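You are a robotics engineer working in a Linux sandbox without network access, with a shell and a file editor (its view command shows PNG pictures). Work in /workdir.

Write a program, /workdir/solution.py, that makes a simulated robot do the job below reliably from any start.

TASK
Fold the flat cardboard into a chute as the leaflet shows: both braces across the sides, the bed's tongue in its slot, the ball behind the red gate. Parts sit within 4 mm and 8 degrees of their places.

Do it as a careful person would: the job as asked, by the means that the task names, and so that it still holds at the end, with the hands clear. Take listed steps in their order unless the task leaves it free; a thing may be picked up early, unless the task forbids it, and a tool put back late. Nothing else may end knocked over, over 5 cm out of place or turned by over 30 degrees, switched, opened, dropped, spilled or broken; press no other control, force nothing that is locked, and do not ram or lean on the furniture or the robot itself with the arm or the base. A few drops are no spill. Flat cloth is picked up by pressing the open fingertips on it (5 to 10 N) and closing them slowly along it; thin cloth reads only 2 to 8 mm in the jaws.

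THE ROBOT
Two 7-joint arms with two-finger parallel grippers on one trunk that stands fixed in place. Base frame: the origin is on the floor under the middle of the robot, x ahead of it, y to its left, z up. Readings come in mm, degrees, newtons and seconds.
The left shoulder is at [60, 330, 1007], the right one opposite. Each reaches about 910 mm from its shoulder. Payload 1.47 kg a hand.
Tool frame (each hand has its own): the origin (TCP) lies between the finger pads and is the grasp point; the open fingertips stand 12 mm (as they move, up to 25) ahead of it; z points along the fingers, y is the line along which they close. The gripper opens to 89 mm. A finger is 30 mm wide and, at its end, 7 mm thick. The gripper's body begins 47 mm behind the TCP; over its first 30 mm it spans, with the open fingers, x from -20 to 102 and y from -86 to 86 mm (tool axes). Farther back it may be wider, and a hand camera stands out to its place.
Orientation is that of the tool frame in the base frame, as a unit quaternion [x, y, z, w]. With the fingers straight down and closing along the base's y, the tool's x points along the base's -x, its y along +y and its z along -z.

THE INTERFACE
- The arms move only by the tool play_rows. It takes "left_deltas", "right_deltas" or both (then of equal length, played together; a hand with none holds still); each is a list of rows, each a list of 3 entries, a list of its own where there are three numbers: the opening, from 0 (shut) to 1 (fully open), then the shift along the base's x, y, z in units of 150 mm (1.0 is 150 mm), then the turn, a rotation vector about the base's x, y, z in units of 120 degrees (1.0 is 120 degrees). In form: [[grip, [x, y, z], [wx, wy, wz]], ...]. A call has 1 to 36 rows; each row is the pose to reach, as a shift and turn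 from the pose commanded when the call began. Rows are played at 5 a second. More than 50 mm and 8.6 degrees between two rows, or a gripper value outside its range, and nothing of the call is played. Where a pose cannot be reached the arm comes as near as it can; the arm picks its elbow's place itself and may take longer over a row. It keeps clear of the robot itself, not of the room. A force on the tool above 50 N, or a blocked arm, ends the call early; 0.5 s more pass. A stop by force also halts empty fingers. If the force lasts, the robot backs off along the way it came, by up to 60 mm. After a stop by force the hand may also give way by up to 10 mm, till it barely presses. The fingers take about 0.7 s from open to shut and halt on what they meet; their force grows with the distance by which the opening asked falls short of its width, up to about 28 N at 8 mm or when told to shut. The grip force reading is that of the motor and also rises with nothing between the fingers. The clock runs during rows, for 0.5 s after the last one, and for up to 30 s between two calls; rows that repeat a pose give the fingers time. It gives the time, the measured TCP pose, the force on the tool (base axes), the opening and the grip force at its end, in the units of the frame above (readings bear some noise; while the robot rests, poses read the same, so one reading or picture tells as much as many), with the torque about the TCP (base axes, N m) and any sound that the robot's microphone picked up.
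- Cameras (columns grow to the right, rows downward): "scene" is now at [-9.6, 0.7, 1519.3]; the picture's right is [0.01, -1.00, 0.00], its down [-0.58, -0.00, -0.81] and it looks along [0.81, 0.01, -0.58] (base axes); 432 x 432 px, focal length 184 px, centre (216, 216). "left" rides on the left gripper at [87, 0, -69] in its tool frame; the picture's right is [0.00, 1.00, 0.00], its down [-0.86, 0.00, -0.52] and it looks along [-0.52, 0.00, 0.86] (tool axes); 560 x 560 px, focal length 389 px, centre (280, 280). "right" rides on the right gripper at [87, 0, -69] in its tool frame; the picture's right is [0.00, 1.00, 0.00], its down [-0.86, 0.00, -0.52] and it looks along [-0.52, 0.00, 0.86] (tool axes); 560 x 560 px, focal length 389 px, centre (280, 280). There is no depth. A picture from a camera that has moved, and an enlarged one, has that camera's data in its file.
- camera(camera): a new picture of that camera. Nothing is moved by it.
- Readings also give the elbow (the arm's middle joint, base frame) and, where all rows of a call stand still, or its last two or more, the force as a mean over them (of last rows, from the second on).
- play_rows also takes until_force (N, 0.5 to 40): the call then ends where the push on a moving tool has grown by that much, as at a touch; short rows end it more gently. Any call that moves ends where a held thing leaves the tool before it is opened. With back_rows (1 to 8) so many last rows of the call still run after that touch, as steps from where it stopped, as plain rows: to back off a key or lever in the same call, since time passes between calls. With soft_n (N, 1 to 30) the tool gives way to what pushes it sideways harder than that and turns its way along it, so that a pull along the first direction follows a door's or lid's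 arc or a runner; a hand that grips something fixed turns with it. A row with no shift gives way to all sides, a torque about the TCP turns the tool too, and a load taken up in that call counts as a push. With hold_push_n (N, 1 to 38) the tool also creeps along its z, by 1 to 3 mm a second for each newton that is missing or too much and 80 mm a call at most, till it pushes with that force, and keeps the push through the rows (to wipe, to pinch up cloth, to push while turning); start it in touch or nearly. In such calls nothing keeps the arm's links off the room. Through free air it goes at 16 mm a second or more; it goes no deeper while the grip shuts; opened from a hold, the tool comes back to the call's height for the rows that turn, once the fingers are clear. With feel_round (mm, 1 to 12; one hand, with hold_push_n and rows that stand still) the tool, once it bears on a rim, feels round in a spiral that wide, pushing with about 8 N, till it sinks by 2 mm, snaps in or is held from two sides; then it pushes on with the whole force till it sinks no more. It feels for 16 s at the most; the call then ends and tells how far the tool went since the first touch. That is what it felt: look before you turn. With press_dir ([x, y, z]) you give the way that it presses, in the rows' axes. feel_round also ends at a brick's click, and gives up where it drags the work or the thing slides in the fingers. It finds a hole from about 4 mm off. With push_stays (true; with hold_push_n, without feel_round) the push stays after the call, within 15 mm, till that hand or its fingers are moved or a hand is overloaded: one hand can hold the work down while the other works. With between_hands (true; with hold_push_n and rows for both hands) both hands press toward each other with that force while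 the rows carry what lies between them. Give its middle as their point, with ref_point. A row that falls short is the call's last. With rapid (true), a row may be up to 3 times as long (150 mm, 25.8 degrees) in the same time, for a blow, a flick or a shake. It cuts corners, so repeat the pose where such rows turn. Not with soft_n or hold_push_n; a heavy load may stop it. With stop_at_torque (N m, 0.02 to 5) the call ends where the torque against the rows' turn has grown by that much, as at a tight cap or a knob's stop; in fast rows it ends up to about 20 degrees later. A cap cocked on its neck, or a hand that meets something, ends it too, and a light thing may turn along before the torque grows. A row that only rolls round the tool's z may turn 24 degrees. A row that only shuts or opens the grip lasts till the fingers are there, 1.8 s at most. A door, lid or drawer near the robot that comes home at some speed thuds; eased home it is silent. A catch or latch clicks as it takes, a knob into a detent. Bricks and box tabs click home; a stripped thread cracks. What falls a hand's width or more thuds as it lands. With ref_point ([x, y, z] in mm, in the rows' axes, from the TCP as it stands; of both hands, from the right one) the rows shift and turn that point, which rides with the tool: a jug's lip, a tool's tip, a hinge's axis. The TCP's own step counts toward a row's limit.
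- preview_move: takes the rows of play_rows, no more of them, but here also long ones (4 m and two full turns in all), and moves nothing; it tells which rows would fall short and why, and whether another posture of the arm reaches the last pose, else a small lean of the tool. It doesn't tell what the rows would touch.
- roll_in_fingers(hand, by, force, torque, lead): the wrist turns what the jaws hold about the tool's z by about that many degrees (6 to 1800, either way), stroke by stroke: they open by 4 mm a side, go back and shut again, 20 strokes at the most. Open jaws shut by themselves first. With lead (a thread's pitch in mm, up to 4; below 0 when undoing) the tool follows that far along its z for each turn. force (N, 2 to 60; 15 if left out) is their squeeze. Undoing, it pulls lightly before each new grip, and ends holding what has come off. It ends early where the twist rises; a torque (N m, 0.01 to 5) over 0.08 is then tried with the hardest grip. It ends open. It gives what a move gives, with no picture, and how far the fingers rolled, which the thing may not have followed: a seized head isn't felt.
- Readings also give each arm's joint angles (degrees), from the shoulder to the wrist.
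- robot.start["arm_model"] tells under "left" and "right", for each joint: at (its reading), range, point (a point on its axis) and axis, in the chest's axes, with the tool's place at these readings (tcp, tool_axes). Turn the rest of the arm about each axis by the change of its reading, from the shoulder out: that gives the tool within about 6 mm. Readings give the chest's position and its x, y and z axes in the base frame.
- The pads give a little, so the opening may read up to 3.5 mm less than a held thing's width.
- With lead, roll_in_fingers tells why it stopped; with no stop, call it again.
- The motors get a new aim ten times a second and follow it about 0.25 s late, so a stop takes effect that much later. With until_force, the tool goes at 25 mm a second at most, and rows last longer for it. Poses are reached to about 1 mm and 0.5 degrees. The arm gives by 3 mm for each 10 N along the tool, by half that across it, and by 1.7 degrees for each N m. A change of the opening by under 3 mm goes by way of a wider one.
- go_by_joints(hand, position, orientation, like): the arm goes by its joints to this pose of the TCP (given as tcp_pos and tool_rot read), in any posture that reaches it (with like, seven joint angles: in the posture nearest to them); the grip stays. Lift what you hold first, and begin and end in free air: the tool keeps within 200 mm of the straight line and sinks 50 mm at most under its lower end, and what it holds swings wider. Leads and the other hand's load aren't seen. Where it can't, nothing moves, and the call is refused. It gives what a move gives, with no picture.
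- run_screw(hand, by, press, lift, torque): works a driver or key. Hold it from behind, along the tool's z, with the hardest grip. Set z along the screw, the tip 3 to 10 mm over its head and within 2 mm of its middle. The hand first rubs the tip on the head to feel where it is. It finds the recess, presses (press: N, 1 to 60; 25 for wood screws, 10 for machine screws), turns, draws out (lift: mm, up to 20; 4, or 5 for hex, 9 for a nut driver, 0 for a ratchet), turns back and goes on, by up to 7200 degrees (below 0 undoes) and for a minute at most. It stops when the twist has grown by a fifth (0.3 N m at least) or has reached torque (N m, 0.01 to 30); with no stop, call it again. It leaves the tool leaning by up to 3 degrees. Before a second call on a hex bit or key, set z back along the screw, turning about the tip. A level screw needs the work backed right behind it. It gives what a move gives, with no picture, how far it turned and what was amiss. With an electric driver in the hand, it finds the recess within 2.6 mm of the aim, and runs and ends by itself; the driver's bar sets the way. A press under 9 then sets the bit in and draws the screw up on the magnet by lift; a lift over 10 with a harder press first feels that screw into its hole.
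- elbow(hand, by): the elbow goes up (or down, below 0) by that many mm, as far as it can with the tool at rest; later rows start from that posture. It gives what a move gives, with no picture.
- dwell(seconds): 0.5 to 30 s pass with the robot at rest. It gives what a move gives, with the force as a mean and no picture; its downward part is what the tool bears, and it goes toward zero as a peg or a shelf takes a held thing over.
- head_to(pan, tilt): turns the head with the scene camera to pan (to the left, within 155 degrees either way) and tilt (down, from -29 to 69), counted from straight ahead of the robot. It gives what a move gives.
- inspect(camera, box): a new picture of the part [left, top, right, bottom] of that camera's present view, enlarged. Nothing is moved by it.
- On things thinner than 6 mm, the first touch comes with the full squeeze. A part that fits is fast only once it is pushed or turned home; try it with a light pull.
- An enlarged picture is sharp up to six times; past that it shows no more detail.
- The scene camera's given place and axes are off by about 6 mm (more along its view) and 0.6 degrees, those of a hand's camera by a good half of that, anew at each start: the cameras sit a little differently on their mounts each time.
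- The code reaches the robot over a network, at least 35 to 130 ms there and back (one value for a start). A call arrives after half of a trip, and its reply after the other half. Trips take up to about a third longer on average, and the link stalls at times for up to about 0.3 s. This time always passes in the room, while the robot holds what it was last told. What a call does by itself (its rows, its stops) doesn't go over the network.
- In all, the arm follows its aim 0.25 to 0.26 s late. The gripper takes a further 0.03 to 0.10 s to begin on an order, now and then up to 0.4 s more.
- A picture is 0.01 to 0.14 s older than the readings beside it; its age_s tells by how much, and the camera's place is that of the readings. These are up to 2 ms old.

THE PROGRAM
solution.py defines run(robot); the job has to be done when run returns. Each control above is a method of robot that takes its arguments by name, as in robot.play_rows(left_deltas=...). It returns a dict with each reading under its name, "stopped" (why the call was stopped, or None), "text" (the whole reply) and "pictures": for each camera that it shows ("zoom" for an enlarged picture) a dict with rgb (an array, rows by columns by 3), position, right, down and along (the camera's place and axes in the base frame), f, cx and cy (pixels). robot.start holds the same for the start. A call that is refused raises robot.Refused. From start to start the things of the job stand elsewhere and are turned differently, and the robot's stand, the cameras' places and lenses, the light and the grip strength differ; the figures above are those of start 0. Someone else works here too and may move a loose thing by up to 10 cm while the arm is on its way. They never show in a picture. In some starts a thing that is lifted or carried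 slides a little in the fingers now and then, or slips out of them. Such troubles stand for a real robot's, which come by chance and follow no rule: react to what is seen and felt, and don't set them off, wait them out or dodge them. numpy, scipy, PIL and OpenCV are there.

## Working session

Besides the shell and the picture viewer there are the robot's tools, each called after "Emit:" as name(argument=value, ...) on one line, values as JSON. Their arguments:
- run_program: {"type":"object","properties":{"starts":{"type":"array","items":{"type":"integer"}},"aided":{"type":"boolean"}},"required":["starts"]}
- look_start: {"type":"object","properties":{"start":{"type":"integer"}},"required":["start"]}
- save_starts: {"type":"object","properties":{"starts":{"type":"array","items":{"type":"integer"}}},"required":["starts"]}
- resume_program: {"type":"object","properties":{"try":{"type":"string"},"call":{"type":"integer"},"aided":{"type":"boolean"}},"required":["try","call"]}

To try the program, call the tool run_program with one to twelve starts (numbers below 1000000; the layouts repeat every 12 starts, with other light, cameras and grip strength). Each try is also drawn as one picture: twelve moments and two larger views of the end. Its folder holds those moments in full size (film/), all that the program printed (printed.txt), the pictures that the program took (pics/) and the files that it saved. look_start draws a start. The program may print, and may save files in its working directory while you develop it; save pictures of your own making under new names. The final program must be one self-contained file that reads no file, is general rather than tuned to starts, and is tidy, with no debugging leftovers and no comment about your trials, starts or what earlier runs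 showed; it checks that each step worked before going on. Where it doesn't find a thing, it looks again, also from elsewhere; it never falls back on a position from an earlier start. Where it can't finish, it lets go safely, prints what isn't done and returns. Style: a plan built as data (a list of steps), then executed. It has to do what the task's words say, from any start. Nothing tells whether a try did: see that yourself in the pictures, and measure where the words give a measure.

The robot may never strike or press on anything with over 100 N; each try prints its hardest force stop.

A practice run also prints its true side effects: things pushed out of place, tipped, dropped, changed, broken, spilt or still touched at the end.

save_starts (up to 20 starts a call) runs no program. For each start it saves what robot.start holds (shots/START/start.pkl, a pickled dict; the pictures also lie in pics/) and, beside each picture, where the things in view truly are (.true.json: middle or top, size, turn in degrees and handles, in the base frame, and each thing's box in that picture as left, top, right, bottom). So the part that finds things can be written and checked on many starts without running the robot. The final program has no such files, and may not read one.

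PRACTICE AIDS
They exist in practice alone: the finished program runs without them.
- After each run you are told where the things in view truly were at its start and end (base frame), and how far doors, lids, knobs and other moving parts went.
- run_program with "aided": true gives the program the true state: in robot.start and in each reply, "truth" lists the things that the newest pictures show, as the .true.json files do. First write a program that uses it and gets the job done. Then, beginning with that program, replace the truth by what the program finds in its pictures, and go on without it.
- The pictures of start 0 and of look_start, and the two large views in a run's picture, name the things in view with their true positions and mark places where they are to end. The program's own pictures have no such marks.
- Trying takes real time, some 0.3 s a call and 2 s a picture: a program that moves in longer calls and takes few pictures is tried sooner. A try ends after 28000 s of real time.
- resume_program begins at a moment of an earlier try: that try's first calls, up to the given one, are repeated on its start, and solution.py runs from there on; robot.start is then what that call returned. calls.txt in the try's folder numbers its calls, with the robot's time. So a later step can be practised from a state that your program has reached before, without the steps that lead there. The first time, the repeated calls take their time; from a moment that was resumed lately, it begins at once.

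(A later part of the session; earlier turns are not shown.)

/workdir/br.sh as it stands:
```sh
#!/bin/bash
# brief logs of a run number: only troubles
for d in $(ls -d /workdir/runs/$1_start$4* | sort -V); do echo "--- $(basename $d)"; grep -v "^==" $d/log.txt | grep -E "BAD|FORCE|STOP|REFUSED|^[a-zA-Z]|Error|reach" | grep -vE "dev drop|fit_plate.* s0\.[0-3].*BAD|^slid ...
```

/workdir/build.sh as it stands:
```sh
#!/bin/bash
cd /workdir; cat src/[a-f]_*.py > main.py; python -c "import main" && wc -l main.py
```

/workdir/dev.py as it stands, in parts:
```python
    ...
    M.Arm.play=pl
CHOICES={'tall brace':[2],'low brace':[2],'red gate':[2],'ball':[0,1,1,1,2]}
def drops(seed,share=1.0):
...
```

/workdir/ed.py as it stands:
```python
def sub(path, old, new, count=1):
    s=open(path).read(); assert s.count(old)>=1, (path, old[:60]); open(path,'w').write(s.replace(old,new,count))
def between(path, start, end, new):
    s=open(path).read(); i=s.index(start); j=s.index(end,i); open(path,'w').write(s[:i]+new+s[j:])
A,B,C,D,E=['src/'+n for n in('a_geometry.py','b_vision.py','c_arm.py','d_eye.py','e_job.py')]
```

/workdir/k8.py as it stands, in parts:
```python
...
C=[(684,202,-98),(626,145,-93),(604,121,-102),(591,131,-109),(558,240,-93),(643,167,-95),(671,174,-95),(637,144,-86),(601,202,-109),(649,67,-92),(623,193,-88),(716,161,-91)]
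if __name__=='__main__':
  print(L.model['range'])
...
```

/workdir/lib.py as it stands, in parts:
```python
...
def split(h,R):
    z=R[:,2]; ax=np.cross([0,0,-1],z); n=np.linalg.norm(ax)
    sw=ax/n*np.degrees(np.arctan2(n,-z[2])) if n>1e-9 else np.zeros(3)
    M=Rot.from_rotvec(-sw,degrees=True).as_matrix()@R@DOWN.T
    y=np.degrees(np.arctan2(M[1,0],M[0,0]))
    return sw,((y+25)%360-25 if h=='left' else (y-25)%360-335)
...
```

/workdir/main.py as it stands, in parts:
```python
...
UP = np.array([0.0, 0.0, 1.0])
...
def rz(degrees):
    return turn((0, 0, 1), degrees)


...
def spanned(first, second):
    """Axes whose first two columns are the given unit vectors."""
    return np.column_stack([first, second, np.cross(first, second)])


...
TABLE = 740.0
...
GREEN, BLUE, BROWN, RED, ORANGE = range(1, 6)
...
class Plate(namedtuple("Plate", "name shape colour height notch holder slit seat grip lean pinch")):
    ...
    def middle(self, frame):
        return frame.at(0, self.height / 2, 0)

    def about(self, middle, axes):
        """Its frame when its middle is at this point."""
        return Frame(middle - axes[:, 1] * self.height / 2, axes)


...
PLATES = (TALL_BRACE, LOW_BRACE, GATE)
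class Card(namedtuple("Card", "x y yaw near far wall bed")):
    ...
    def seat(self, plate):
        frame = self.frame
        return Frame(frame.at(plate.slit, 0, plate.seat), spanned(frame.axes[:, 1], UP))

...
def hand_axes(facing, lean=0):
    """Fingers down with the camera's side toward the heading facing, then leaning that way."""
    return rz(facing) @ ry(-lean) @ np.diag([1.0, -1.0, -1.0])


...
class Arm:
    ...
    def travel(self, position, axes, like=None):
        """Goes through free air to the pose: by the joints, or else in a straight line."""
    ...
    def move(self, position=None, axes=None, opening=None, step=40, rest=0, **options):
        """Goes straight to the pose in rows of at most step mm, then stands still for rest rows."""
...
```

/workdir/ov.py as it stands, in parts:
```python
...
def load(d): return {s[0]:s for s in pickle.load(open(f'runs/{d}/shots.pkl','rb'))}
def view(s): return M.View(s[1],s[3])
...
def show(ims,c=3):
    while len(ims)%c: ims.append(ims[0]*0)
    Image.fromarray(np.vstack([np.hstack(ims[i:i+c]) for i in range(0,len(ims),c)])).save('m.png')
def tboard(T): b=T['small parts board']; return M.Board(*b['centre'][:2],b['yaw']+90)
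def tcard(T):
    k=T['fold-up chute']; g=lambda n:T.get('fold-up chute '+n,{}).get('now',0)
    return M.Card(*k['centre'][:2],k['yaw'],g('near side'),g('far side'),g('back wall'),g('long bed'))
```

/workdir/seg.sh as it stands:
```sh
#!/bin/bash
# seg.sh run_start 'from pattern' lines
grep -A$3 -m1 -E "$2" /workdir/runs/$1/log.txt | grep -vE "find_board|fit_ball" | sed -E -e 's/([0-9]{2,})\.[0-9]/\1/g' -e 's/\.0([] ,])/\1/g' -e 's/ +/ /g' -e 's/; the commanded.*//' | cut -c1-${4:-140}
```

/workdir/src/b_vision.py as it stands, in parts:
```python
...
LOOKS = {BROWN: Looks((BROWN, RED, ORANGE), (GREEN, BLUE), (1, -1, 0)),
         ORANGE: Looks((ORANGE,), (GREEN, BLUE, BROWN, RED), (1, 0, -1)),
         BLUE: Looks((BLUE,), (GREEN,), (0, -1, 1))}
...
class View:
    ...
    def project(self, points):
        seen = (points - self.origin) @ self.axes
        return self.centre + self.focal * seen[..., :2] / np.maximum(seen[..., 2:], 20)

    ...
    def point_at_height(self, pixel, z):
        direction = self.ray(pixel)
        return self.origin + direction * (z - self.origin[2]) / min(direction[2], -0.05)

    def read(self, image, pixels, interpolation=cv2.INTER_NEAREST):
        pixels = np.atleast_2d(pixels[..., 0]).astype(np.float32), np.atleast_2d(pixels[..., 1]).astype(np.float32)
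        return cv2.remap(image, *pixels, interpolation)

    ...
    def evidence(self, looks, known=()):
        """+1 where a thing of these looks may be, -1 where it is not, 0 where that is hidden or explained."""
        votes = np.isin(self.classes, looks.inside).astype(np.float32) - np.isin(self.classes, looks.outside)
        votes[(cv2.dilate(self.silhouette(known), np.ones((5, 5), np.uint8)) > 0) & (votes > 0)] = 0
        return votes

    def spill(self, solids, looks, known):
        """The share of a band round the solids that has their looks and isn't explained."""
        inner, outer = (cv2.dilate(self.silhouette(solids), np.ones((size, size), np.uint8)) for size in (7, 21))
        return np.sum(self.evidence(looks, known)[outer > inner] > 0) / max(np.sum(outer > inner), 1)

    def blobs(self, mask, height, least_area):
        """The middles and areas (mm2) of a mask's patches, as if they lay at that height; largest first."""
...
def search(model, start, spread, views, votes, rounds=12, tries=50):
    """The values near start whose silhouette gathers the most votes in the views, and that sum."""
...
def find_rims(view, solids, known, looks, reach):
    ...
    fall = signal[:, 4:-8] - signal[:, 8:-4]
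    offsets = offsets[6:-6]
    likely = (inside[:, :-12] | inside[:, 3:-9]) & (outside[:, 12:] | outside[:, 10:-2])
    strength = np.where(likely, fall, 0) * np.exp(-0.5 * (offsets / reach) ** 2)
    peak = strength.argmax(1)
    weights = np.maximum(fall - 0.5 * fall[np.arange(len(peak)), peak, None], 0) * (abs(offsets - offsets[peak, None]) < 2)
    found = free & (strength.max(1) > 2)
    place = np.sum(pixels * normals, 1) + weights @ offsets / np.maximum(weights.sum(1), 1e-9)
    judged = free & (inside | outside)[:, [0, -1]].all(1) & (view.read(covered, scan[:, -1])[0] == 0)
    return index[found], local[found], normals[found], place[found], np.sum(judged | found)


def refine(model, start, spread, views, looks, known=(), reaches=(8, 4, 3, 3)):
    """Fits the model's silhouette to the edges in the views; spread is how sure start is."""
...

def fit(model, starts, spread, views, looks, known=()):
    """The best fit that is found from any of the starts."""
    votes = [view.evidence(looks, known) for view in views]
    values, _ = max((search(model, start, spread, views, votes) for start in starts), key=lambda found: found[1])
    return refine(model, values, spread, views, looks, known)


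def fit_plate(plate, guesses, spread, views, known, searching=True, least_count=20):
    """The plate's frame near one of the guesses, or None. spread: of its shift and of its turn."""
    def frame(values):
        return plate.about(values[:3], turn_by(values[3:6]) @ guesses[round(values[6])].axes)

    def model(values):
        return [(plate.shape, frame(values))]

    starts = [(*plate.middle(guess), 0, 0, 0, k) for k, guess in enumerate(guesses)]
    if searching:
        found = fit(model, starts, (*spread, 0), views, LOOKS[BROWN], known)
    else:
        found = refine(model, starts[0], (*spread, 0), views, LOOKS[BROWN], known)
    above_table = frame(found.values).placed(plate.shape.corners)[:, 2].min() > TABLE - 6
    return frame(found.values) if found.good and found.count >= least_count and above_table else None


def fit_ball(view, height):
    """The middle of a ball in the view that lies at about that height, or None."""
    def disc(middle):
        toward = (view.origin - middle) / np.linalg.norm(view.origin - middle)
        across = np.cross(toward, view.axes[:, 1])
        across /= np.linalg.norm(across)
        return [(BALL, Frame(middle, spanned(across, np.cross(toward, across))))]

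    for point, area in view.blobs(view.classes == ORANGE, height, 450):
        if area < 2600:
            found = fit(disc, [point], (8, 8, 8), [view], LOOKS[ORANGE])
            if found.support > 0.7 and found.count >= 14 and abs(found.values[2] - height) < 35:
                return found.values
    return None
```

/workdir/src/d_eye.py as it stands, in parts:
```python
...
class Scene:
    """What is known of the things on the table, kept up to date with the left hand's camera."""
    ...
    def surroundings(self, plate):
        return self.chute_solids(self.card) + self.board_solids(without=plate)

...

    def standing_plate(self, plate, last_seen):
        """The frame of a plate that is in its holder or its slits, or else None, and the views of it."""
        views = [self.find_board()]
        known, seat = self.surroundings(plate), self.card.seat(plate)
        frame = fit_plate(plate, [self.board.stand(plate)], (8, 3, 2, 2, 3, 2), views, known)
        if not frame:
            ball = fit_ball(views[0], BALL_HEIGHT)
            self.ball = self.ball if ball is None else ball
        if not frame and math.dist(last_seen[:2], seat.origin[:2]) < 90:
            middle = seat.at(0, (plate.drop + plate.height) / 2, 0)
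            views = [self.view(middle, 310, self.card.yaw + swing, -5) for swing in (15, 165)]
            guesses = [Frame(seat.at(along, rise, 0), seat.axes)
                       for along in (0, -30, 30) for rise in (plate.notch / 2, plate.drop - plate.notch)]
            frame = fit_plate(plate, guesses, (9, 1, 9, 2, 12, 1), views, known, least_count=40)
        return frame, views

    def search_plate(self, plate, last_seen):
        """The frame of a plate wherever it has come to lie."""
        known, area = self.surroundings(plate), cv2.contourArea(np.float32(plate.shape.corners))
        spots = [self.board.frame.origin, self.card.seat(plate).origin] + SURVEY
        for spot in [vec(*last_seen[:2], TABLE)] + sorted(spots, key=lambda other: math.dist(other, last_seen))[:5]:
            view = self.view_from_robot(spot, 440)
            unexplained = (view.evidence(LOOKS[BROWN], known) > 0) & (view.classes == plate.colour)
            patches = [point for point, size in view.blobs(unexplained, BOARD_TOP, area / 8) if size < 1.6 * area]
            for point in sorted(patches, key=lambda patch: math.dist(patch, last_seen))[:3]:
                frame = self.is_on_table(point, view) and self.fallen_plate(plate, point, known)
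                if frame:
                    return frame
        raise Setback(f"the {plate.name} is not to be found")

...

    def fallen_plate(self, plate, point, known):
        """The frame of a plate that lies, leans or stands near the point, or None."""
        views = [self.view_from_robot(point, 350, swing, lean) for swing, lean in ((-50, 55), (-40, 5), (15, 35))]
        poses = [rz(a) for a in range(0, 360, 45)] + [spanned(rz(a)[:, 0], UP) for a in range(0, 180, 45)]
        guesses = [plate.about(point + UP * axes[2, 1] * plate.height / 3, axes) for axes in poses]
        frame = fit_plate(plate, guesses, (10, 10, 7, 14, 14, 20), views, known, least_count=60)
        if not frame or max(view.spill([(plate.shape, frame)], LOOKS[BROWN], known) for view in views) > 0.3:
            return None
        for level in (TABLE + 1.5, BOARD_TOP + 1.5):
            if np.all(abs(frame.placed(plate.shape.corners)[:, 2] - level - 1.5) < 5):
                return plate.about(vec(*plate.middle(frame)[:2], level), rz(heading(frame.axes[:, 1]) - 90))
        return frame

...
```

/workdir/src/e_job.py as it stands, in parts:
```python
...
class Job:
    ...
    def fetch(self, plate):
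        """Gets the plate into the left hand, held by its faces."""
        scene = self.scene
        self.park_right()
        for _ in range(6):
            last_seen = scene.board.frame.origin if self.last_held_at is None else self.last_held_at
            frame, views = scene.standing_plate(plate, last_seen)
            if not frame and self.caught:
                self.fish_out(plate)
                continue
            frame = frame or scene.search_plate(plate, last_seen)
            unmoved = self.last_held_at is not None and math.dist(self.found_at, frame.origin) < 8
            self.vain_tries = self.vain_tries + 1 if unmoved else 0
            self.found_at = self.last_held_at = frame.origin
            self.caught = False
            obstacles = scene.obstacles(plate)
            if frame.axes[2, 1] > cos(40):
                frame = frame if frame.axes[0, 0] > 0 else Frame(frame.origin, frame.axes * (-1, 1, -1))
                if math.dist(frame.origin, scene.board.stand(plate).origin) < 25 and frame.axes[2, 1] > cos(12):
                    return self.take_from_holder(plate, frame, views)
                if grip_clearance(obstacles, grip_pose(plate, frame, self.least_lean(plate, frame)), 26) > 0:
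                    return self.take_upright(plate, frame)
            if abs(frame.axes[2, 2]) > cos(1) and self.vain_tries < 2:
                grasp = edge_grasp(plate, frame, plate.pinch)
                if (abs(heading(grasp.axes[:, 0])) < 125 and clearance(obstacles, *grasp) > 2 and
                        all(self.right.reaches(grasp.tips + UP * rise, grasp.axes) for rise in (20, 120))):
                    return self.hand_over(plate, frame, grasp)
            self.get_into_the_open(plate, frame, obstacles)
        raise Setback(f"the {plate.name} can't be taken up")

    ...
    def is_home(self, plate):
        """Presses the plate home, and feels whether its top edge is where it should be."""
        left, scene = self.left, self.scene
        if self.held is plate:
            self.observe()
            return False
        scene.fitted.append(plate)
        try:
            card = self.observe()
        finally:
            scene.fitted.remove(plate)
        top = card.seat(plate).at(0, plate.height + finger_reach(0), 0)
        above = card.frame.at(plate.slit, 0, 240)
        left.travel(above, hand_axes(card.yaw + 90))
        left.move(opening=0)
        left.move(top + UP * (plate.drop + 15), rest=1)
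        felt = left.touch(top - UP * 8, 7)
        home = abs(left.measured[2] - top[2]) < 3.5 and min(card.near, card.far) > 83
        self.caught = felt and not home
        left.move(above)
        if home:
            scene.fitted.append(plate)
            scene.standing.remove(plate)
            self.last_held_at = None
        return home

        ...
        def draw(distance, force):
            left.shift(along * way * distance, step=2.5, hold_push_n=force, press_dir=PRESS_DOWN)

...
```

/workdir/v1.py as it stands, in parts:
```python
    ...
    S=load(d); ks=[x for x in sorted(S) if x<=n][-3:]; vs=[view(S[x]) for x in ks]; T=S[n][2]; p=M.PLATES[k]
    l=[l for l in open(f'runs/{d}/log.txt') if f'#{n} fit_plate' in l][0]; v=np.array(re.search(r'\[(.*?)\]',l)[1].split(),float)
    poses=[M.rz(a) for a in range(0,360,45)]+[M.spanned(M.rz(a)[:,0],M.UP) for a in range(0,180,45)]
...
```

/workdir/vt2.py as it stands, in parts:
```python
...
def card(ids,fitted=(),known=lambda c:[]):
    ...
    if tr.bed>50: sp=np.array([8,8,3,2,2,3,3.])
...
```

```bash
cd /workdir && grep -B1 -E "^Do (take_upright|lay_out)" runs/067_start{12,18,19}/log.txt | grep fit_plate | sed 's/.*start//; s/log.txt//' | cut -c1-140; ./seg.sh 067_start19 'STOP #188' 14 130;  ./seg.sh 067_start12 'Do hand_over red' 8 130
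```

```text
12/-  #205 fit_plate [654.8 454.9 743.3 1.0 0.7 -2.0 0.0] tall brace err [1.8 -0.1 2.3] s1.00 n282
12/-  #418 fit_plate [744.9 369.7 790.6 1.4 -0.3 -0.2 8.0] red gate err [2.9 -0.3 18.6] s0.68 n180
12/-  #490 fit_plate [557.5 98.2 742.7 2.4 0.8 -3.5 4.0] red gate err [1.5 0.2 1.7] s1.00 n233
18/-  #222 fit_plate [623.3 361.2 778.3 4.0 4.0 -37.8 9.0] tall brace err [-22.7 0.2 -17.7] s0.59 n123
18/-  #465 fit_plate [697.1 316.1 788.3 1.5 -33.6 4.6 8.0] red gate err [-9.9 0.1 15.3] s0.71 n187
18/-  #493 fit_plate [571.7 38.3 742.7 2.3 0.7 30.4 4.0] red gate err [-0.3 1.3 1.7] s1.00 n233
18/-  #522 fit_plate [572.0 42.2 747.2 -6.3 4.0 29.6 6.0] red gate err [-0.0 1.2 1.2] s1.00 n229
19/-  #179 fit_plate [703.1 218.9 743.3 1.0 0.6 -1.3 0.0] tall brace err [1.1 0.9 2.3] s1.00 n322
19/-  #215 fit_plate [611.6 58.0 760.0 31.6 4.3 14.5 0.0] tall brace err [0.6 1.0 2.0] s0.99 n292
19/-  #250 fit_plate [611.6 59.6 760.1 32.2 4.2 14.0 0.0] tall brace err [0.6 0.6 1.1] s1.00 n298
19/-  #279 fit_plate [612.2 51.0 743.5 1.0 0.5 22.6 0.0] tall brace err [0.2 1.0 2.5] s1.00 n311
19/-  #364 fit_plate [661.3 240.7 743.3 0.3 0.1 -8.0 0.0] tall brace err [0.3 0.7 2.3] s1.00 n229
19/-  #595 fit_plate [688.9 230.9 743.0 2.1 1.3 -6.4 0.0] red gate err [0.9 0.9 2.0] s1.00 n229
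19/-  #674 fit_plate [689.0 244.0 743.1 1.9 1.3 -7.1 0.0] red gate err [1.0 0.0 2.1] s1.00 n229
 STOP #188 stopped in row 17 (left hand): the held thing left the tool
 ! #188 heard: thud
 #188 play failed left miss [14 21 0.3] F [-1, -0.8, -0.6] joints [26, 27, 4.6, 91, -2.3, 61, 30]
fit the tall brace: stopped in row 17 (left hand): the held thing left the tool
 #195 observe_card [559 206 -91 67 69 24 -7.3] err [0.8 0.9 -0.2 0.7 0.2 1.1 -5.5] s0.98 n659
 #199 touch left False left [-0.3 -0.4 -0.3] w0.1
 #203 fit_plate [733 -167 774 -15 2.1 -6.9 0] tall brace err [122 -224 16] s0.12 n11 BAD
 #215 fit_plate [611 58 760 31 4.3 14 0] tall brace err [0.6 1 2] s0.99 n292
Do lay_out left [618 30 742] up [-0.2 0.8 0.5] nz 0.85 w59
 #219 touch left True left [1.2 -0 4.2] w71
 STOP #221 stopped in row 4 (left hand): the held thing left the tool
 #221 play failed left miss [-0.4 -0.3 2] F [0.2, -1, -0.2] joints [24, 46, 0.1, 84, 0.1, 49, 39]
fit the tall brace: the left hand's pinch missed
Do hand_over red gate [592 99 741] up [-1. 0.1 0. ] nz 1.00 w45
 #525 touch right True left [0.4 -0.8 5.6] w56
 STOP #534 stopped in row 2 (right hand): the held thing left the tool
 #534 play failed left miss [0.6 1.7 -1] F [0.4, 1.3, -0.2] joints [4, 22, 2.5, 116, 58, 53, -35]
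 STOP #540 stopped in row 10 (left hand): the held thing left the tool
 #540 play failed left miss [1.3 4 -5.5] F [-0.5, -1.1, 0.1] joints [22, 18, -4.7, 112, 19, 46, 5.1]
fit the red gate: stopped in row 10 (left hand): the held thing left the tool
 #547 observe_card [566 322 -91 88 89 91 114] err [1.3 0.1 -0 0.4 -0 0.2 6.5] s0.86 n614
 #551 touch left False left [-0.2 -0.8 -0.6] w0.0
```

```bash
cd /workdir && python - <<'EOF'
from ed import *
between(B,'def fit(model','def fit_plate','''def fit(model, starts, spread, views, looks, known=()):
    """The best fit that is found from any of the starts."""
    votes = [view.evidence(looks, known) for view in views]
    rough = sorted((search(model, start, spread, views, votes) for start in starts), key=lambda found: -found[1])
    fits = [refine(model, values, spread, views, looks, known) for values, _ in rough[:4]]
    return max(fits, key=lambda found: found.count * found.support)


''')
sub(B,'''    return frame(found.values) if found.good and found.count >= least_count and above_table else None''','''    return frame(found.values) if found.support > 0.62 and found.count >= least_count and above_table else None''')
between(D,'''        poses = [rz(a) for a in range(0, 360, 45)]''','''        frame = fit_plate(plate, guesses, (10, 10''','''        flat = [rz(a) for a in range(0, 360, 45)]
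        standing = [spanned(rz(a)[:, 0], UP) @ rz(roll) for a in range(0, 180, 45) for roll in range(0, 360, 90)]
        guesses = []
        for axes in flat + standing:
            height = np.ptp(plate.shape.corners @ axes[2, :2])
            guesses.append(plate.about(view.point_at_height(view.project(point), TABLE + 5 + height / 2), axes))
''')
sub(D,"def fallen_plate(self, plate, point, known):","def fallen_plate(self, plate, point, view, known):")
sub(D,"self.fallen_plate(plate, point, known)","self.fallen_plate(plate, point, view, known)")
sub(D,'''stands near the point, or None."""''','''stands where the view shows the point, or None."""''')
sub(D,"max(view.spill([(plate.shape, frame)], LOOKS[BROWN], known) for view in views)","any(seen.spill([(plate.shape, frame)], LOOKS[BROWN], known) > 0.3 for seen in views)")
sub(D," for seen in views) > 0.3:"," for seen in views):")
sub(D,'''                       for along in (0, -30, 30) for rise in (plate.notch / 2, plate.drop - plate.notch)]
            frame = fit_plate(plate, guesses, (9, 1, 9, 2, 12, 1), views, known, least_count=40)''','''                       for along in range(-56, 57, 28) for rise in (0, plate.drop - plate.notch)]
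            frame = fit_plate(plate, guesses, (8, 1, 10, 2, 12, 1), views, known, least_count=40)''')
sub(D,"    def standing_plate(self, plate, last_seen):","    def standing_plate(self, plate, slits_too):")
sub(D,"        if not frame and math.dist(last_seen[:2], seat.origin[:2]) < 90:","        if not frame and slits_too:")
sub(E,"            frame, views = scene.standing_plate(plate, last_seen)","""            near_slits = math.dist(last_seen[:2], scene.card.seat(plate).origin[:2]) < 100
            frame, views = scene.standing_plate(plate, near_slits and self.vain_tries % 2 == 0)""")
sub(E,"        left.travel(above, hand_axes(card.yaw + 90))\n        left.move(opening=0)","        # The fingers stand crosswise, so that they miss a plate that hangs on one side only.\n        left.travel(above, hand_axes(card.yaw + 180))\n        left.move(opening=0)")
EOF
./build.sh; cat > v3.py <<'EOF'
# offline check of fallen_plate on stored views
from ov import *
import re,glob,time,sys
from multiprocessing import Pool
def cases(d):
    S=load(d); out=[]
    for l in open(f'runs/{d}/log.txt'):
        m=re.search(r'#(\d+) fit_plate \[.*?\] (.*?) err',l)
        if m:
            n=int(m[1]); ks=[x for x in sorted(S) if x<=n][-4:]
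            if list(np.diff(ks))==[3,3,3] and (n,m[2]) not in [o[1:3] for o in out]: out.append((d,n,m[2],[S[k] for k in ks]))
    return out
def one(c):
    d,n,name,ss=c; p=[q for q in M.PLATES if q.name==name][0]; T=ss[-1][2]; vs=[view(s) for s in ss]
    sc=M.Scene(None,None); sc.card=tcard(T); sc.board=tboard(T); k=M.PLATES.index(p); sc.fitted=list(M.PLATES[:k]); sc.standing=list(M.PLATES[k:])
    known=sc.surroundings(p); it=iter(vs[1:]); sc.view_from_robot=lambda *a:next(it); c=np.array(T[name]['centre'],float)
    un=(vs[0].evidence(M.LOOKS[M.BROWN],known)>0)&(vs[0].classes==p.colour); pts=[q for q,_ in vs[0].blobs(un,M.BOARD_TOP,200)]
    if not pts: return None
    pt=min(pts,key=lambda q:np.linalg.norm(q-c)); F=[]; f0=M.fit
    def f1(*a,**k): F.append(f0(*a,**k)); return F[-1]
    M.fit=f1; t=time.time(); fr=sc.fallen_plate(p,pt,vs[0],known); M.fit=f0
    e=np.linalg.norm(F[0].values[:3]-c)
    return (d,n,name,fr is not None,round(e,1),round(F[0].support,2),F[0].count,T[name].get('tilt'),round(time.time()-t))
if __name__=='__main__':
    cs=[c for pat in sys.argv[1:] for f in sorted(glob.glob(f'runs/{pat}*/log.txt')) for c in cases(f.split('/')[1])]
    R=[r for r in Pool(4).map(one,cs) if r]
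    print(len(R),'cases; time',max(r[-1] for r in R))
    for r in R:
        if not r[3] or r[4]>4 or r[5]<.9: print(r)
EOF
nproc; OMP_NUM_THREADS=1 timeout 570 python v3.py 067 065 061_start14
```

```text
1674 main.py
2
90 cases; time 16
('067_start12', 418, 'red gate', True, np.float64(3.0), np.float64(0.71), 202, 180, 12)
('067_start18', 453, 'red gate', True, np.float64(2.9), np.float64(0.72), 196, 145, 13)
('065_start27', 273, 'low brace', True, np.float64(2.4), np.float64(0.81), 189, 0, 12)
('065_start30', 192, 'tall brace', False, np.float64(170.3), np.float64(0.44), 60, 18, 11)
('065_start30', 232, 'tall brace', False, np.float64(11.3), np.float64(1.0), 33, 18, 13)
('065_start30', 273, 'tall brace', False, np.float64(5.2), np.float64(1.0), 35, 18, 14)
('065_start30', 314, 'tall brace', False, np.float64(18.7), np.float64(1.0), 32, 18, 12)
('065_start30', 355, 'tall brace', False, np.float64(6.8), np.float64(1.0), 34, 18, 15)
('065_start30', 396, 'tall brace', False, np.float64(12.5), np.float64(1.0), 38, 18, 13)
('061_start14', 244, 'tall brace', False, np.float64(39.5), 0, 0, 82, 7)
```

```bash
cd /workdir && cat > v4.py <<'EOF'
from v3 import *
ims=[]
for d,n in (('067_start12',418),('067_start18',453)):
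    c=[c for c in cases(d) if c[1]==n][0]; G=[]; f0=M.fit_plate
    def fp(p,g,s,v,*a,**k): r=f0(p,g,s,v,*a,**k); G.append((p,r,v)); return r
    M.fit_plate=fp; one(c); M.fit_plate=f0; p,fr,vs=G[0]
    ims+=[draw(w,[(p.shape,fr)],crop=(p.middle(fr),70)) for w in vs]
show(ims)
EOF
python v4.py
```

```text
(no output)
```

View /workdir/m.png

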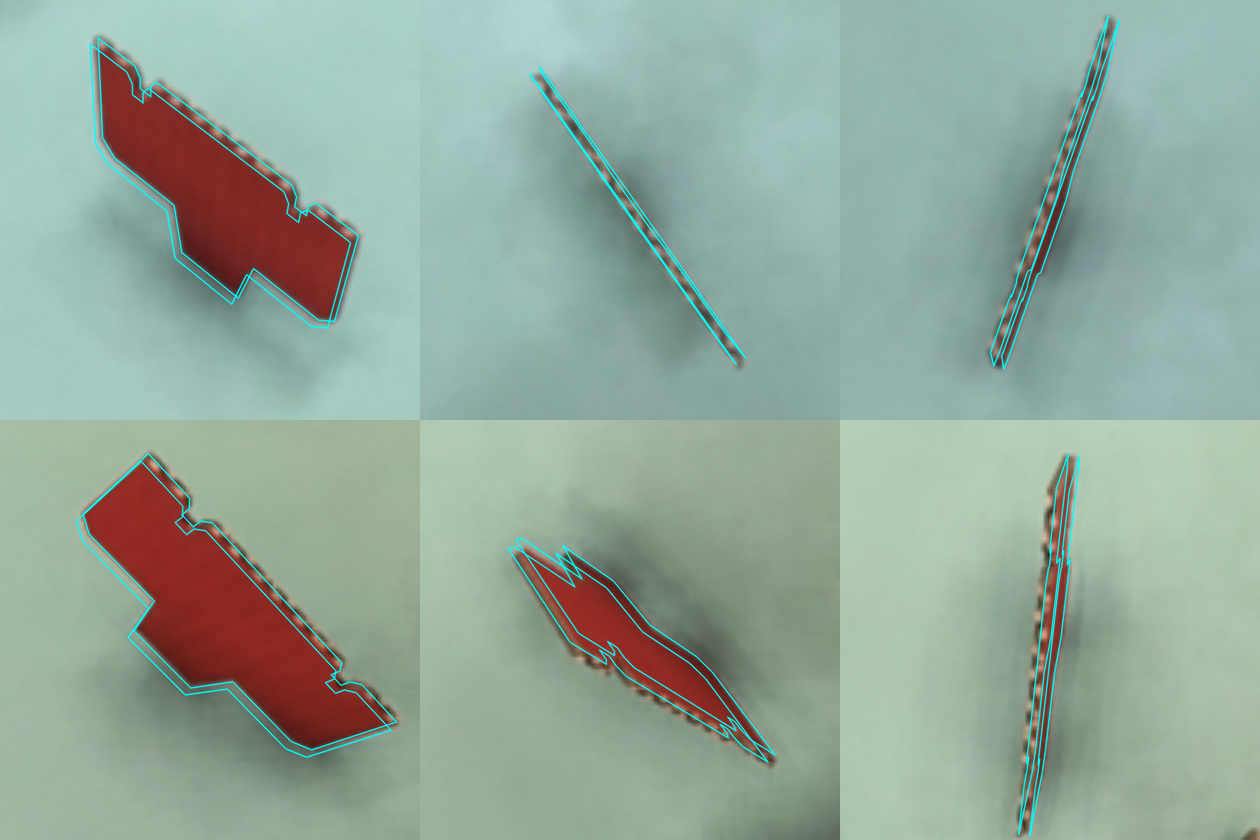

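```bash
cd /workdir && python - <<'EOF'
from ed import *
sub(B,"    judged = free & (inside | outside)[:, [0, -1]].all(1) & (view.read(covered, scan[:, -1])[0] == 0)\n","    room = (view.read(own, scan[:, 2])[0] > 0) & (view.read(covered, scan[:, -1])[0] == 0)\n    judged = free & room & (inside | outside)[:, [0, -1]].all(1)\n")
sub(B,"found.support > 0.62","found.support > 0.7")
EOF
./build.sh; OMP_NUM_THREADS=1 timeout 570 python v3.py 067_start12 067_start18 065_start27 065_start30 061_start14 | sed 's/np.float64//g'
```

```text
1675 main.py
38 cases; time 19
('067_start18', 453, 'red gate', True, (2.9), (0.72), 196, 145, 16)
('065_start30', 192, 'tall brace', False, (170.3), (0.44), 60, 18, 16)
('065_start30', 232, 'tall brace', False, (11.3), (1.0), 33, 18, 19)
('065_start30', 273, 'tall brace', False, (5.2), (1.0), 35, 18, 16)
('065_start30', 314, 'tall brace', False, (18.7), (1.0), 32, 18, 16)
('065_start30', 355, 'tall brace', False, (6.8), (1.0), 34, 18, 18)
('065_start30', 396, 'tall brace', False, (12.5), (1.0), 38, 18, 16)
('061_start14', 244, 'tall brace', False, (39.5), 0, 0, 82, 9)
```

```bash
cd /workdir && sed -i 's/found.support > 0.7 and found.count >= least_count/found.support > 0.65 and found.count >= least_count/' src/b_vision.py && ./build.sh && sed -i "s/'ball':\[0,1,1,1,2\]/'ball':[9]/" dev.py
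```

```text
1675 main.py
```

Emit:
run_program(starts=[12,13,18,23,30,33], aided=true)

```text
start 12: the program ran to its end; ended at 1174 s after 621 calls; force stops 6, the hardest at 56 N; side effects: none; picture: runs/068_start12/film.png
truly, at the start (base frame, mm): fold-up chute middle [684.0, 202.0, 741.0], turned -98.0 degrees; tall brace middle [709.0, -68.0, 785.0], turned -2.0 degrees; low brace middle [717.0, 2.0, 767.0], turned -2.0 degrees; red gate middle [587.0, 7.0, 784.0], turned -2.0 degrees; orange ball middle [589.0, -63.0, 771.0], turned -92.0 degrees; small parts board middle [651.0, -31.0, 751.0], turned -92.0 degrees; fold-up chute near side middle [619.0, 235.0, 741.0], turned to 0.0 degrees (shut 90.0, open 0.0); yellow towel middle [625.0, -311.0, 768.0]; fold-up chute far side middle [757.0, 217.0, 741.0], turned to 0.0 degrees (shut 90.0, open 0.0)
truly, at the end (base frame, mm): fold-up chute middle [565.0, 204.0, 741.0], turned -80.0 degrees; tall brace middle [550.0, 302.0, 778.0], turned 10.0 degrees; low brace middle [567.0, 193.0, 758.0], turned 10.0 degrees; red gate middle [592.0, 30.0, 784.0], turned 2.0 degrees; orange ball middle [596.0, -40.0, 771.0], turned -61.0 degrees; fold-up chute near side middle [534.0, 223.0, 783.0], turned to 91.6 degrees (shut 90.0, open 0.0); fold-up chute far side middle [591.0, 233.0, 783.0], turned to 85.8 degrees (shut 90.0, open 0.0); fold-up chute long bed middle [516.0, 481.0, 881.0], turned to 29.7 degrees (shut 109.0, open 0.0); fold-up chute back wall middle [536.0, 370.0, 759.0], turned to 24.8 degrees (shut 90.0, open 0.0); small parts board middle [655.0, -3.0, 751.0], turned -88.0 degrees; yellow towel middle [625.0, -311.0, 768.0]
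truly, parts that move: fold-up chute near side turns from 90 (shut) to 0 (open) degrees: 0 at the start, 0 to 127.6 on the way, 91.6 at the end; fold-up chute far side turns from 90 (shut) to 0 (open) degrees: 0 at the start, 0 to 123.3 on the way, 85.8 at the end; fold-up chute back wall turns from 90 (shut) to 0 (open) degrees: -0 at the start, -0 to 73.5 on the way, 24.8 at the end; fold-up chute long bed turns from 109 (shut) to 0 (open) degrees: 0 at the start, -2.4 to 63.2 on the way, 29.7 at the end

start 13: the program ran to its end; ended at 896 s after 479 calls; force stops 0; side effects: none; picture: runs/068_start13/film.png
truly, at the start (base frame, mm): fold-up chute middle [626.0, 145.0, 741.0], turned -93.0 degrees; tall brace middle [699.0, -169.0, 785.0], turned 1.0 degrees; low brace middle [702.0, -99.0, 767.0], turned 1.0 degrees; red gate middle [572.0, -102.0, 784.0], turned 1.0 degrees; orange ball middle [492.0, -241.0, 761.0], turned 120.0 degrees; yellow towel middle [575.0, -411.0, 768.0]; fold-up chute near side middle [557.0, 174.0, 741.0], turned to 0.0 degrees (shut 90.0, open 0.0); small parts board middle [638.0, -136.0, 751.0], turned -89.0 degrees; fold-up chute far side middle [697.0, 166.0, 741.0], turned to 0.0 degrees (shut 90.0, open 0.0); fold-up chute back wall middle [636.0, 317.0, 741.0], turned to -0.0 degrees (shut 90.0, open 0.0); blue t-shirt middle [930.0, -182.0, 771.0]; red sock middle [905.0, -387.0, 743.0]
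truly, at the end (base frame, mm): fold-up chute middle [569.0, 211.0, 741.0], turned -90.0 degrees; tall brace middle [570.0, 311.0, 776.0], turned 0.0 degrees; low brace middle [569.0, 200.0, 758.0], turned 0.0 degrees; red gate middle [575.0, 265.0, 840.0], turned 0.0 degrees; orange ball middle [562.0, 288.0, 833.0], turned -98.0 degrees; fold-up chute near side middle [540.0, 235.0, 783.0], turned to 88.8 degrees (shut 90.0, open 0.0); fold-up chute long bed middle [569.0, 219.0, 785.0], turned to 108.4 degrees (shut 109.0, open 0.0); fold-up chute far side middle [598.0, 235.0, 783.0], turned to 88.8 degrees (shut 90.0, open 0.0); fold-up chute back wall middle [570.0, 340.0, 784.0], turned to 90.4 degrees (shut 90.0, open 0.0); yellow towel middle [575.0, -411.0, 768.0]; chute leaflet middle [942.0, 294.0, 873.0], turned -83.0 degrees
truly, parts that move: fold-up chute near side turns from 90 (shut) to 0 (open) degrees: 0 at the start, 0 to 125.1 on the way, 88.8 at the end; fold-up chute far side turns from 90 (shut) to 0 (open) degrees: 0 at the start, 0 to 120.7 on the way, 88.8 at the end; fold-up chute back wall turns from 90 (shut) to 0 (open) degrees: -0 at the start, -0 to 112.1 on the way, 90.4 at the end; fold-up chute long bed turns from 109 (shut) to 0 (open) degrees: 0 at the start, -2.1 to 108.5 on the way, 108.4 at the end

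start 18: the program ran to its end; ended at 1261 s after 650 calls; force stops 0; side effects: none; picture: runs/068_start18/film.png
truly, at the start (base frame, mm): fold-up chute middle [671.0, 174.0, 741.0], turned -95.0 degrees; tall brace middle [713.0, -142.0, 785.0], turned -12.0 degrees; low brace middle [732.0, -74.0, 767.0], turned -12.0 degrees; red gate middle [605.0, -48.0, 784.0], turned -12.0 degrees; orange ball middle [596.0, -118.0, 771.0], turned -102.0 degrees; yellow towel middle [625.0, -361.0, 768.0]; small parts board middle [662.0, -96.0, 751.0], turned -102.0 degrees; fold-up chute near side middle [604.0, 204.0, 741.0], turned to 0.0 degrees (shut 90.0, open 0.0)
truly, at the end (base frame, mm): fold-up chute middle [562.0, 259.0, 741.0], turned -90.0 degrees; tall brace middle [563.0, 359.0, 776.0], turned 180.0 degrees; low brace middle [563.0, 248.0, 758.0], turned 0.0 degrees; red gate middle [562.0, 313.0, 837.0], turned 180.0 degrees; orange ball middle [562.0, 336.0, 833.0], turned -48.0 degrees; fold-up chute near side middle [534.0, 283.0, 783.0], turned to 89.2 degrees (shut 90.0, open 0.0); fold-up chute long bed middle [562.0, 265.0, 785.0], turned to 107.3 degrees (shut 109.0, open 0.0); fold-up chute far side middle [591.0, 283.0, 783.0], turned to 89.5 degrees (shut 90.0, open 0.0); fold-up chute back wall middle [563.0, 388.0, 784.0], turned to 91.5 degrees (shut 90.0, open 0.0); yellow towel middle [625.0, -361.0, 768.0]
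truly, parts that move: fold-up chute near side turns from 90 (shut) to 0 (open) degrees: 0 at the start, 0 to 120.7 on the way, 89.2 at the end; fold-up chute back wall turns from 90 (shut) to 0 (open) degrees: -0 at the start, -0 to 111.9 on the way, 91.5 at the end; fold-up chute long bed turns from 109 (shut) to 0 (open) degrees: 0 at the start, -2.4 to 107.4 on the way, 107.3 at the end; fold-up chute far side turns from 90 (shut) to 0 (open) degrees: 0 at the start, 0 to 123.1 on the way, 89.5 at the end

start 23: the program ran to its end; ended at 892 s after 494 calls; force stops 0; side effects: none; picture: runs/068_start23/film.png
truly, at the start (base frame, mm): fold-up chute middle [716.0, 161.0, 741.0], turned -91.0 degrees; tall brace middle [726.0, -132.0, 785.0], turned -8.0 degrees; low brace middle [741.0, -63.0, 767.0], turned -8.0 degrees; red gate middle [613.0, -45.0, 784.0], turned -8.0 degrees; orange ball middle [608.0, -115.0, 771.0], turned -98.0 degrees; yellow towel middle [625.0, -361.0, 768.0]; small parts board middle [672.0, -89.0, 751.0], turned -98.0 degrees; fold-up chute near side middle [646.0, 187.0, 741.0], turned to 0.0 degrees (shut 90.0, open 0.0)
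truly, at the end (base frame, mm): fold-up chute middle [573.0, 263.0, 741.0], turned -97.0 degrees; tall brace middle [585.0, 362.0, 776.0], turned -7.0 degrees; low brace middle [571.0, 252.0, 758.0], turned -7.0 degrees; red gate middle [578.0, 316.0, 837.0], turned -7.0 degrees; orange ball middle [581.0, 339.0, 833.0], turned -58.0 degrees; fold-up chute near side middle [547.0, 291.0, 783.0], turned to 87.9 degrees (shut 90.0, open 0.0); fold-up chute long bed middle [574.0, 271.0, 785.0], turned to 108.8 degrees (shut 109.0, open 0.0); fold-up chute far side middle [603.0, 283.0, 783.0], turned to 90.9 degrees (shut 90.0, open 0.0); fold-up chute back wall middle [590.0, 391.0, 784.0], turned to 90.1 degrees (shut 90.0, open 0.0); yellow towel middle [625.0, -361.0, 768.0]
truly, parts that move: fold-up chute near side turns from 90 (shut) to 0 (open) degrees: 0 at the start, 0 to 118.5 on the way, 87.9 at the end; fold-up chute back wall turns from 90 (shut) to 0 (open) degrees: -0 at the start, -0 to 112 on the way, 90.1 at the end; fold-up chute far side turns from 90 (shut) to 0 (open) degrees: 0 at the start, 0 to 126.5 on the way, 90.9 at the end; fold-up chute long bed turns from 109 (shut) to 0 (open) degrees: 0 at the start, -2.2 to 108.9 on the way, 108.8 at the end

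start 30: the program ran to its end; ended at 1209 s after 642 calls; force stops 0; side effects: none; picture: runs/068_start30/film.png
truly, at the start (base frame, mm): fold-up chute middle [671.0, 174.0, 741.0], turned -95.0 degrees; tall brace middle [713.0, -142.0, 785.0], turned -12.0 degrees; low brace middle [732.0, -75.0, 767.0], turned -12.0 degrees; red gate middle [605.0, -48.0, 784.0], turned -12.0 degrees; orange ball middle [596.0, -118.0, 771.0], turned -102.0 degrees; yellow towel middle [625.0, -361.0, 768.0]; small parts board middle [662.0, -96.0, 751.0], turned -102.0 degrees; fold-up chute near side middle [604.0, 204.0, 741.0], turned to 0.0 degrees (shut 90.0, open 0.0); fold-up chute far side middle [743.0, 193.0, 741.0], turned to 0.0 degrees (shut 90.0, open 0.0); fold-up chute back wall middle [685.0, 346.0, 741.0], turned to -0.0 degrees (shut 90.0, open 0.0); blue t-shirt middle [980.0, -132.0, 771.0]; red sock middle [955.0, -337.0, 743.0]
truly, at the end (base frame, mm): fold-up chute middle [559.0, 249.0, 741.0], turned -92.0 degrees; tall brace middle [562.0, 348.0, 776.0], turned -2.0 degrees; low brace middle [559.0, 238.0, 758.0], turned -2.0 degrees; red gate middle [559.0, 303.0, 837.0], turned 178.0 degrees; orange ball middle [563.0, 326.0, 833.0], turned -55.0 degrees; fold-up chute near side middle [531.0, 275.0, 783.0], turned to 87.8 degrees (shut 90.0, open 0.0); fold-up chute long bed middle [560.0, 256.0, 785.0], turned to 107.9 degrees (shut 109.0, open 0.0); fold-up chute far side middle [588.0, 272.0, 783.0], turned to 90.9 degrees (shut 90.0, open 0.0); fold-up chute back wall middle [564.0, 378.0, 784.0], turned to 91.0 degrees (shut 90.0, open 0.0); yellow towel middle [625.0, -361.0, 768.0]
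truly, parts that move: fold-up chute near side turns from 90 (shut) to 0 (open) degrees: 0 at the start, 0 to 119.3 on the way, 87.8 at the end; fold-up chute far side turns from 90 (shut) to 0 (open) degrees: 0 at the start, 0 to 124.3 on the way, 90.9 at the end; fold-up chute back wall turns from 90 (shut) to 0 (open) degrees: -0 at the start, -0 to 112.1 on the way, 91 at the end; fold-up chute long bed turns from 109 (shut) to 0 (open) degrees: 0 at the start, -2.1 to 108.1 on the way, 107.9 at the end

start 33: the program ran to its end; ended at 1385 s after 738 calls; force stops 0; side effects: none; picture: runs/068_start33/film.png
truly, at the start (base frame, mm): fold-up chute middle [649.0, 67.0, 741.0], turned -92.0 degrees; tall brace middle [705.0, -220.0, 785.0], turned 9.0 degrees; low brace middle [699.0, -150.0, 767.0], turned 9.0 degrees; red gate middle [571.0, -171.0, 784.0], turned 9.0 degrees; orange ball middle [587.0, -239.0, 771.0], turned -81.0 degrees; fold-up chute near side middle [580.0, 95.0, 741.0], turned to 0.0 degrees (shut 90.0, open 0.0); small parts board middle [641.0, -195.0, 751.0], turned -81.0 degrees; fold-up chute back wall middle [655.0, 240.0, 741.0], turned to -0.0 degrees (shut 90.0, open 0.0); fold-up chute far side middle [720.0, 89.0, 741.0], turned to 0.0 degrees (shut 90.0, open 0.0); yellow towel middle [625.0, -461.0, 768.0]
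truly, at the end (base frame, mm): fold-up chute middle [561.0, 148.0, 741.0], turned -91.0 degrees; tall brace middle [564.0, 249.0, 776.0], turned 179.0 degrees; low brace middle [561.0, 138.0, 758.0], turned -1.0 degrees; red gate middle [562.0, 202.0, 837.0], turned -1.0 degrees; orange ball middle [562.0, 225.0, 834.0], turned -20.0 degrees; fold-up chute near side middle [533.0, 174.0, 783.0], turned to 88.4 degrees (shut 90.0, open 0.0); fold-up chute long bed middle [562.0, 154.0, 786.0], turned to 106.8 degrees (shut 109.0, open 0.0); fold-up chute far side middle [590.0, 172.0, 783.0], turned to 90.3 degrees (shut 90.0, open 0.0); fold-up chute back wall middle [565.0, 277.0, 784.0], turned to 91.7 degrees (shut 90.0, open 0.0)
truly, parts that move: fold-up chute near side turns from 90 (shut) to 0 (open) degrees: 0 at the start, 0 to 123.1 on the way, 88.4 at the end; fold-up chute back wall turns from 90 (shut) to 0 (open) degrees: -0 at the start, -0 to 112.1 on the way, 91.7 at the end; fold-up chute far side turns from 90 (shut) to 0 (open) degrees: 0 at the start, 0 to 126.2 on the way, 90.3 at the end; fold-up chute long bed turns from 109 (shut) to 0 (open) degrees: 0 at the start, -2.1 to 106.9 on the way, 106.8 at the end
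```

```bash
cd /workdir; ./br.sh 068 125 18
```

```text
--- 068_start12
 #6 search_table [674 210 -148] s0.08 n19 BAD
 #80 observe_card [546 281 -90 -34 -10 13 14] err [-3.2 -31 -0.8 -52 -29 -6.5 16] s0.21 n165 BAD
DEV DROP tall brace 2 [577 416 923]
 #180 fit_plate [603 416 807 0.3 17 0.3 7] tall brace err [-55 1.3 17] s0.52 n41 BAD
Do take_upright tall brace [619 416 768] up [ 0.3 -0. 0.9] nz -0.00
fit the tall brace: the left hand is empty
 #215 fit_plate [598 416 806 0.1 13 0.7 7] tall brace err [-62 1.2 17] s0.50 n36 BAD
Do lay_out left [648 416 758] up [ 0.3 -0. 0.9] nz -0.00 w3
Do hand_over tall brace [553 69 741] up [0.3 1. 0. ] nz 1.00 w67
DEV DROP low brace 2 [638 308 883]
Do take_upright low brace [625 311 740] up [ 0. -0. 1.] nz -0.00
fit the low brace: the check failed
Do lay_out left [587 307 757] up [-0.3 -0. 0.9] nz -0.01 w3
Do hand_over low brace [536 79 741] up [-0.1 1. 0. ] nz 1.00 w30
 STOP #457  9 (left hand): the force on the tool passed its limit at 54 N (the readings are from after the 
fold the bed over and latch its tongue:  9 (left hand): the force on the tool passed its limit at 54 N (the readings are from
Moved #464 [9 -23 -3 0 0]
 #467 observe_card [572 297 -91 79 98 69 41] err [1.7 1.3 0.1 -11 11 -4.1 -4.6] s0.30 n225 BAD
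--- 068_start13
 #6 search_table [605 163 -153] s0.05 n16 BAD
DEV DROP tall brace 2 [560 312 926]
 #180 fit_plate [637 311 818 0.3 0.2 3.9 9] tall brace err [-21 0.5 22] s0.55 n66 BAD
 #180 fit_plate [637 311 818 0.4 0.2 3.8 8] tall brace err [-21 0.6 22] s0.55 n66 BAD
 #180 fit_plate [599 311 759 -6.7 -14 5.1 6] tall brace err [-60 0.4 -36] s0.41 n25 BAD
Do lay_out left [626 310 797] up [ 1. 0.1 -0. ] nz -0.00 w3
Do lay_out left [526 -8.9 748] up [ 1. 0. -0.] nz 1.00 w67
Do hand_over tall brace [564 -15 741] up [-0. 1. 0.] nz 1.00 w67
DEV DROP low brace 2 [600 200 892]
Do take_upright low brace [620 202 742] up [ 0. -0. 1.] nz -0.01
DEV DROP red gate 2 [573 267 932]
Moved #460 [0 0 0 -9 -12]
OK
--- 068_start18
 #6 search_table [670 181 -145] s0.06 n18 BAD
DEV DROP tall brace 2 [542 355 930]
Do slide_out left [667 294 741] [-0 -65 0] True
 #202 fit_ball [595 -121 765] err [-0.3 -4.8 -5.3] s0.76 n19 BAD
Do slide_out left [670 257 741] [-0 -65 0] True
Do slide_out left [672 217 741] [-0 -65 0] True
Do lay_out left [642 177 741] up [1. 0. 0.] nz 1.00 w67
Do hand_over tall brace [554 27 741] up [0. 1. 0.] nz 1.00 w67
DEV DROP low brace 2 [575 246 895]
Do lay_out left [587 246 757] up [-0.3 -0. 0.9] nz 0.00 w3
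Do hand_over low brace [535 21 741] up [-0.1 1. 0. ] nz 1.00 w30
 #495 observe_card [562 226 -90 90 89 65 34] err [0.4 -30 -0.2 1.8 0.2 -26 -72] s0.37 n257 BAD
DEV DROP red gate 2 [604 313 925]
Do lay_out left [734 216 741] up [-0.3 1. 0. ] nz 1.00 w65
Do hand_over red gate [559 30 741] up [0. 1. 0.] nz 1.00 w45
OK
--- 068_start23
 #6 search_table [697 192 -200] s0.39 n103 BAD
 #36 observe_card [646 214 -82 1.3 -16 8 98] err [26 -12 7.7 1.2 -16 8 98] s0.19 n135 BAD
DEV DROP tall brace 2 [560 358 926]
Do take_upright tall brace [611 356 769] up [ 0.5 -0. 0.9] nz 0.02
Moved #198 [9 0 -5 0 0]
DEV DROP low brace 2 [565 250 899]
Do lay_out left [590 247 756] up [-0.3 0. 1. ] nz -0.01 w3
Do hand_over low brace [573 31 741] up [-0.2 1. 0. ] nz 1.00 w30
DEV DROP red gate 2 [658 305 917]
 #415 fit_plate [652 307 771 -0.6 5.7 -1.1 8] red gate err [-8.6 0 -0.2] s0.47 n72 BAD
 #415 fit_plate [638 305 774 6 -1 -0.2 9] red gate err [-22 -1.6 2.6] s0.48 n57 BAD
 #415 fit_plate [609 312 770 -1 -6.2 0 6] red gate err [-51 5.7 -1.4] s0.50 n39 BAD
 #415 fit_plate [587 316 778 0.3 7.1 0 4] red gate err [-73 9.2 6.8] s0.48 n25 BAD
Do take_upright red gate [658 307 737] up [ 0. -0.1 1. ] nz -0.04
OK
--- 068_start30
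 #6 search_table [656 186 -143] s0.10 n28 BAD
 STOP #146  20 (left hand): the held thing left the tool
Do lay_out left [701 233 741] up [0.1 1. 0. ] nz 1.00 w67
Do hand_over tall brace [558 18 741] up [0. 1. 0.] nz 1.00 w67
DEV DROP tall brace 2 [639 349 912]
Do lay_out left [671 327 741] up [0.1 1. 0. ] nz 1.00 w67
fit the tall brace: the left hand's pinch missed
Do lay_out left [691 272 741] up [0.1 1. 0. ] nz 1.00 w67
Do lay_out left [558 18 741] up [0. 1. 0.] nz 1.00 w67
Do hand_over tall brace [577 19 741] up [-0. 1. 0.] nz 1.00 w67
DEV DROP low brace 2 [554 241 899]
DEV DROP red gate 2 [603 304 925]
Do lay_out left [700 222 741] up [0. 1. 0.] nz 1.00 w65
Do hand_over red gate [559 17 741] up [0. 1. 0.] nz 1.00 w45
OK
--- 068_start33
 #6 search_table [626 90 -201] s0.40 n108 BAD
 REFUSED go_by_joints was refused: it found no way there; nothing moved
 STOP #146  20 (left hand): the held thing left the tool
 #167 fit_plate [572 249 776 -0.1 -2.7 0.1 6] tall brace err [-126 78 35] s1.00 n15 BAD
Do lay_out left [698 135 741] up [-0. 1. 0.] nz 1.00 w67
Do hand_over tall brace [561 -80 741] up [0. 1. 0.] nz 1.00 w67
DEV DROP tall brace 2 [620 205 906]
Do lay_out left [816 206 808] up [ 0. -0. -1.] nz 0.01 w3
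 STOP #275  10 (left hand): the held thing left the tool
Do lay_out left [759 82 741] up [-0.1 1. 0. ] nz 1.00 w67
Do hand_over tall brace [569 -80 741] up [0. 1. 0.] nz 1.00 w67
fit the low brace: the left hand is empty
 STOP #399  1 (left hand): the held thing left the tool
 REFUSED go_by_joints was refused: it found no way there; nothing moved
Do lay_out left [695 144 741] up [0. 1. 0.] nz 1.00 w30
Do hand_over low brace [559 -61 741] up [0. 1. 0.] nz 1.00 w30
 STOP #464  9 (right hand): the held thing left the tool
Do hand_over low brace [559 -61 741] up [-0. 1. 0.] nz 1.00 w30
```

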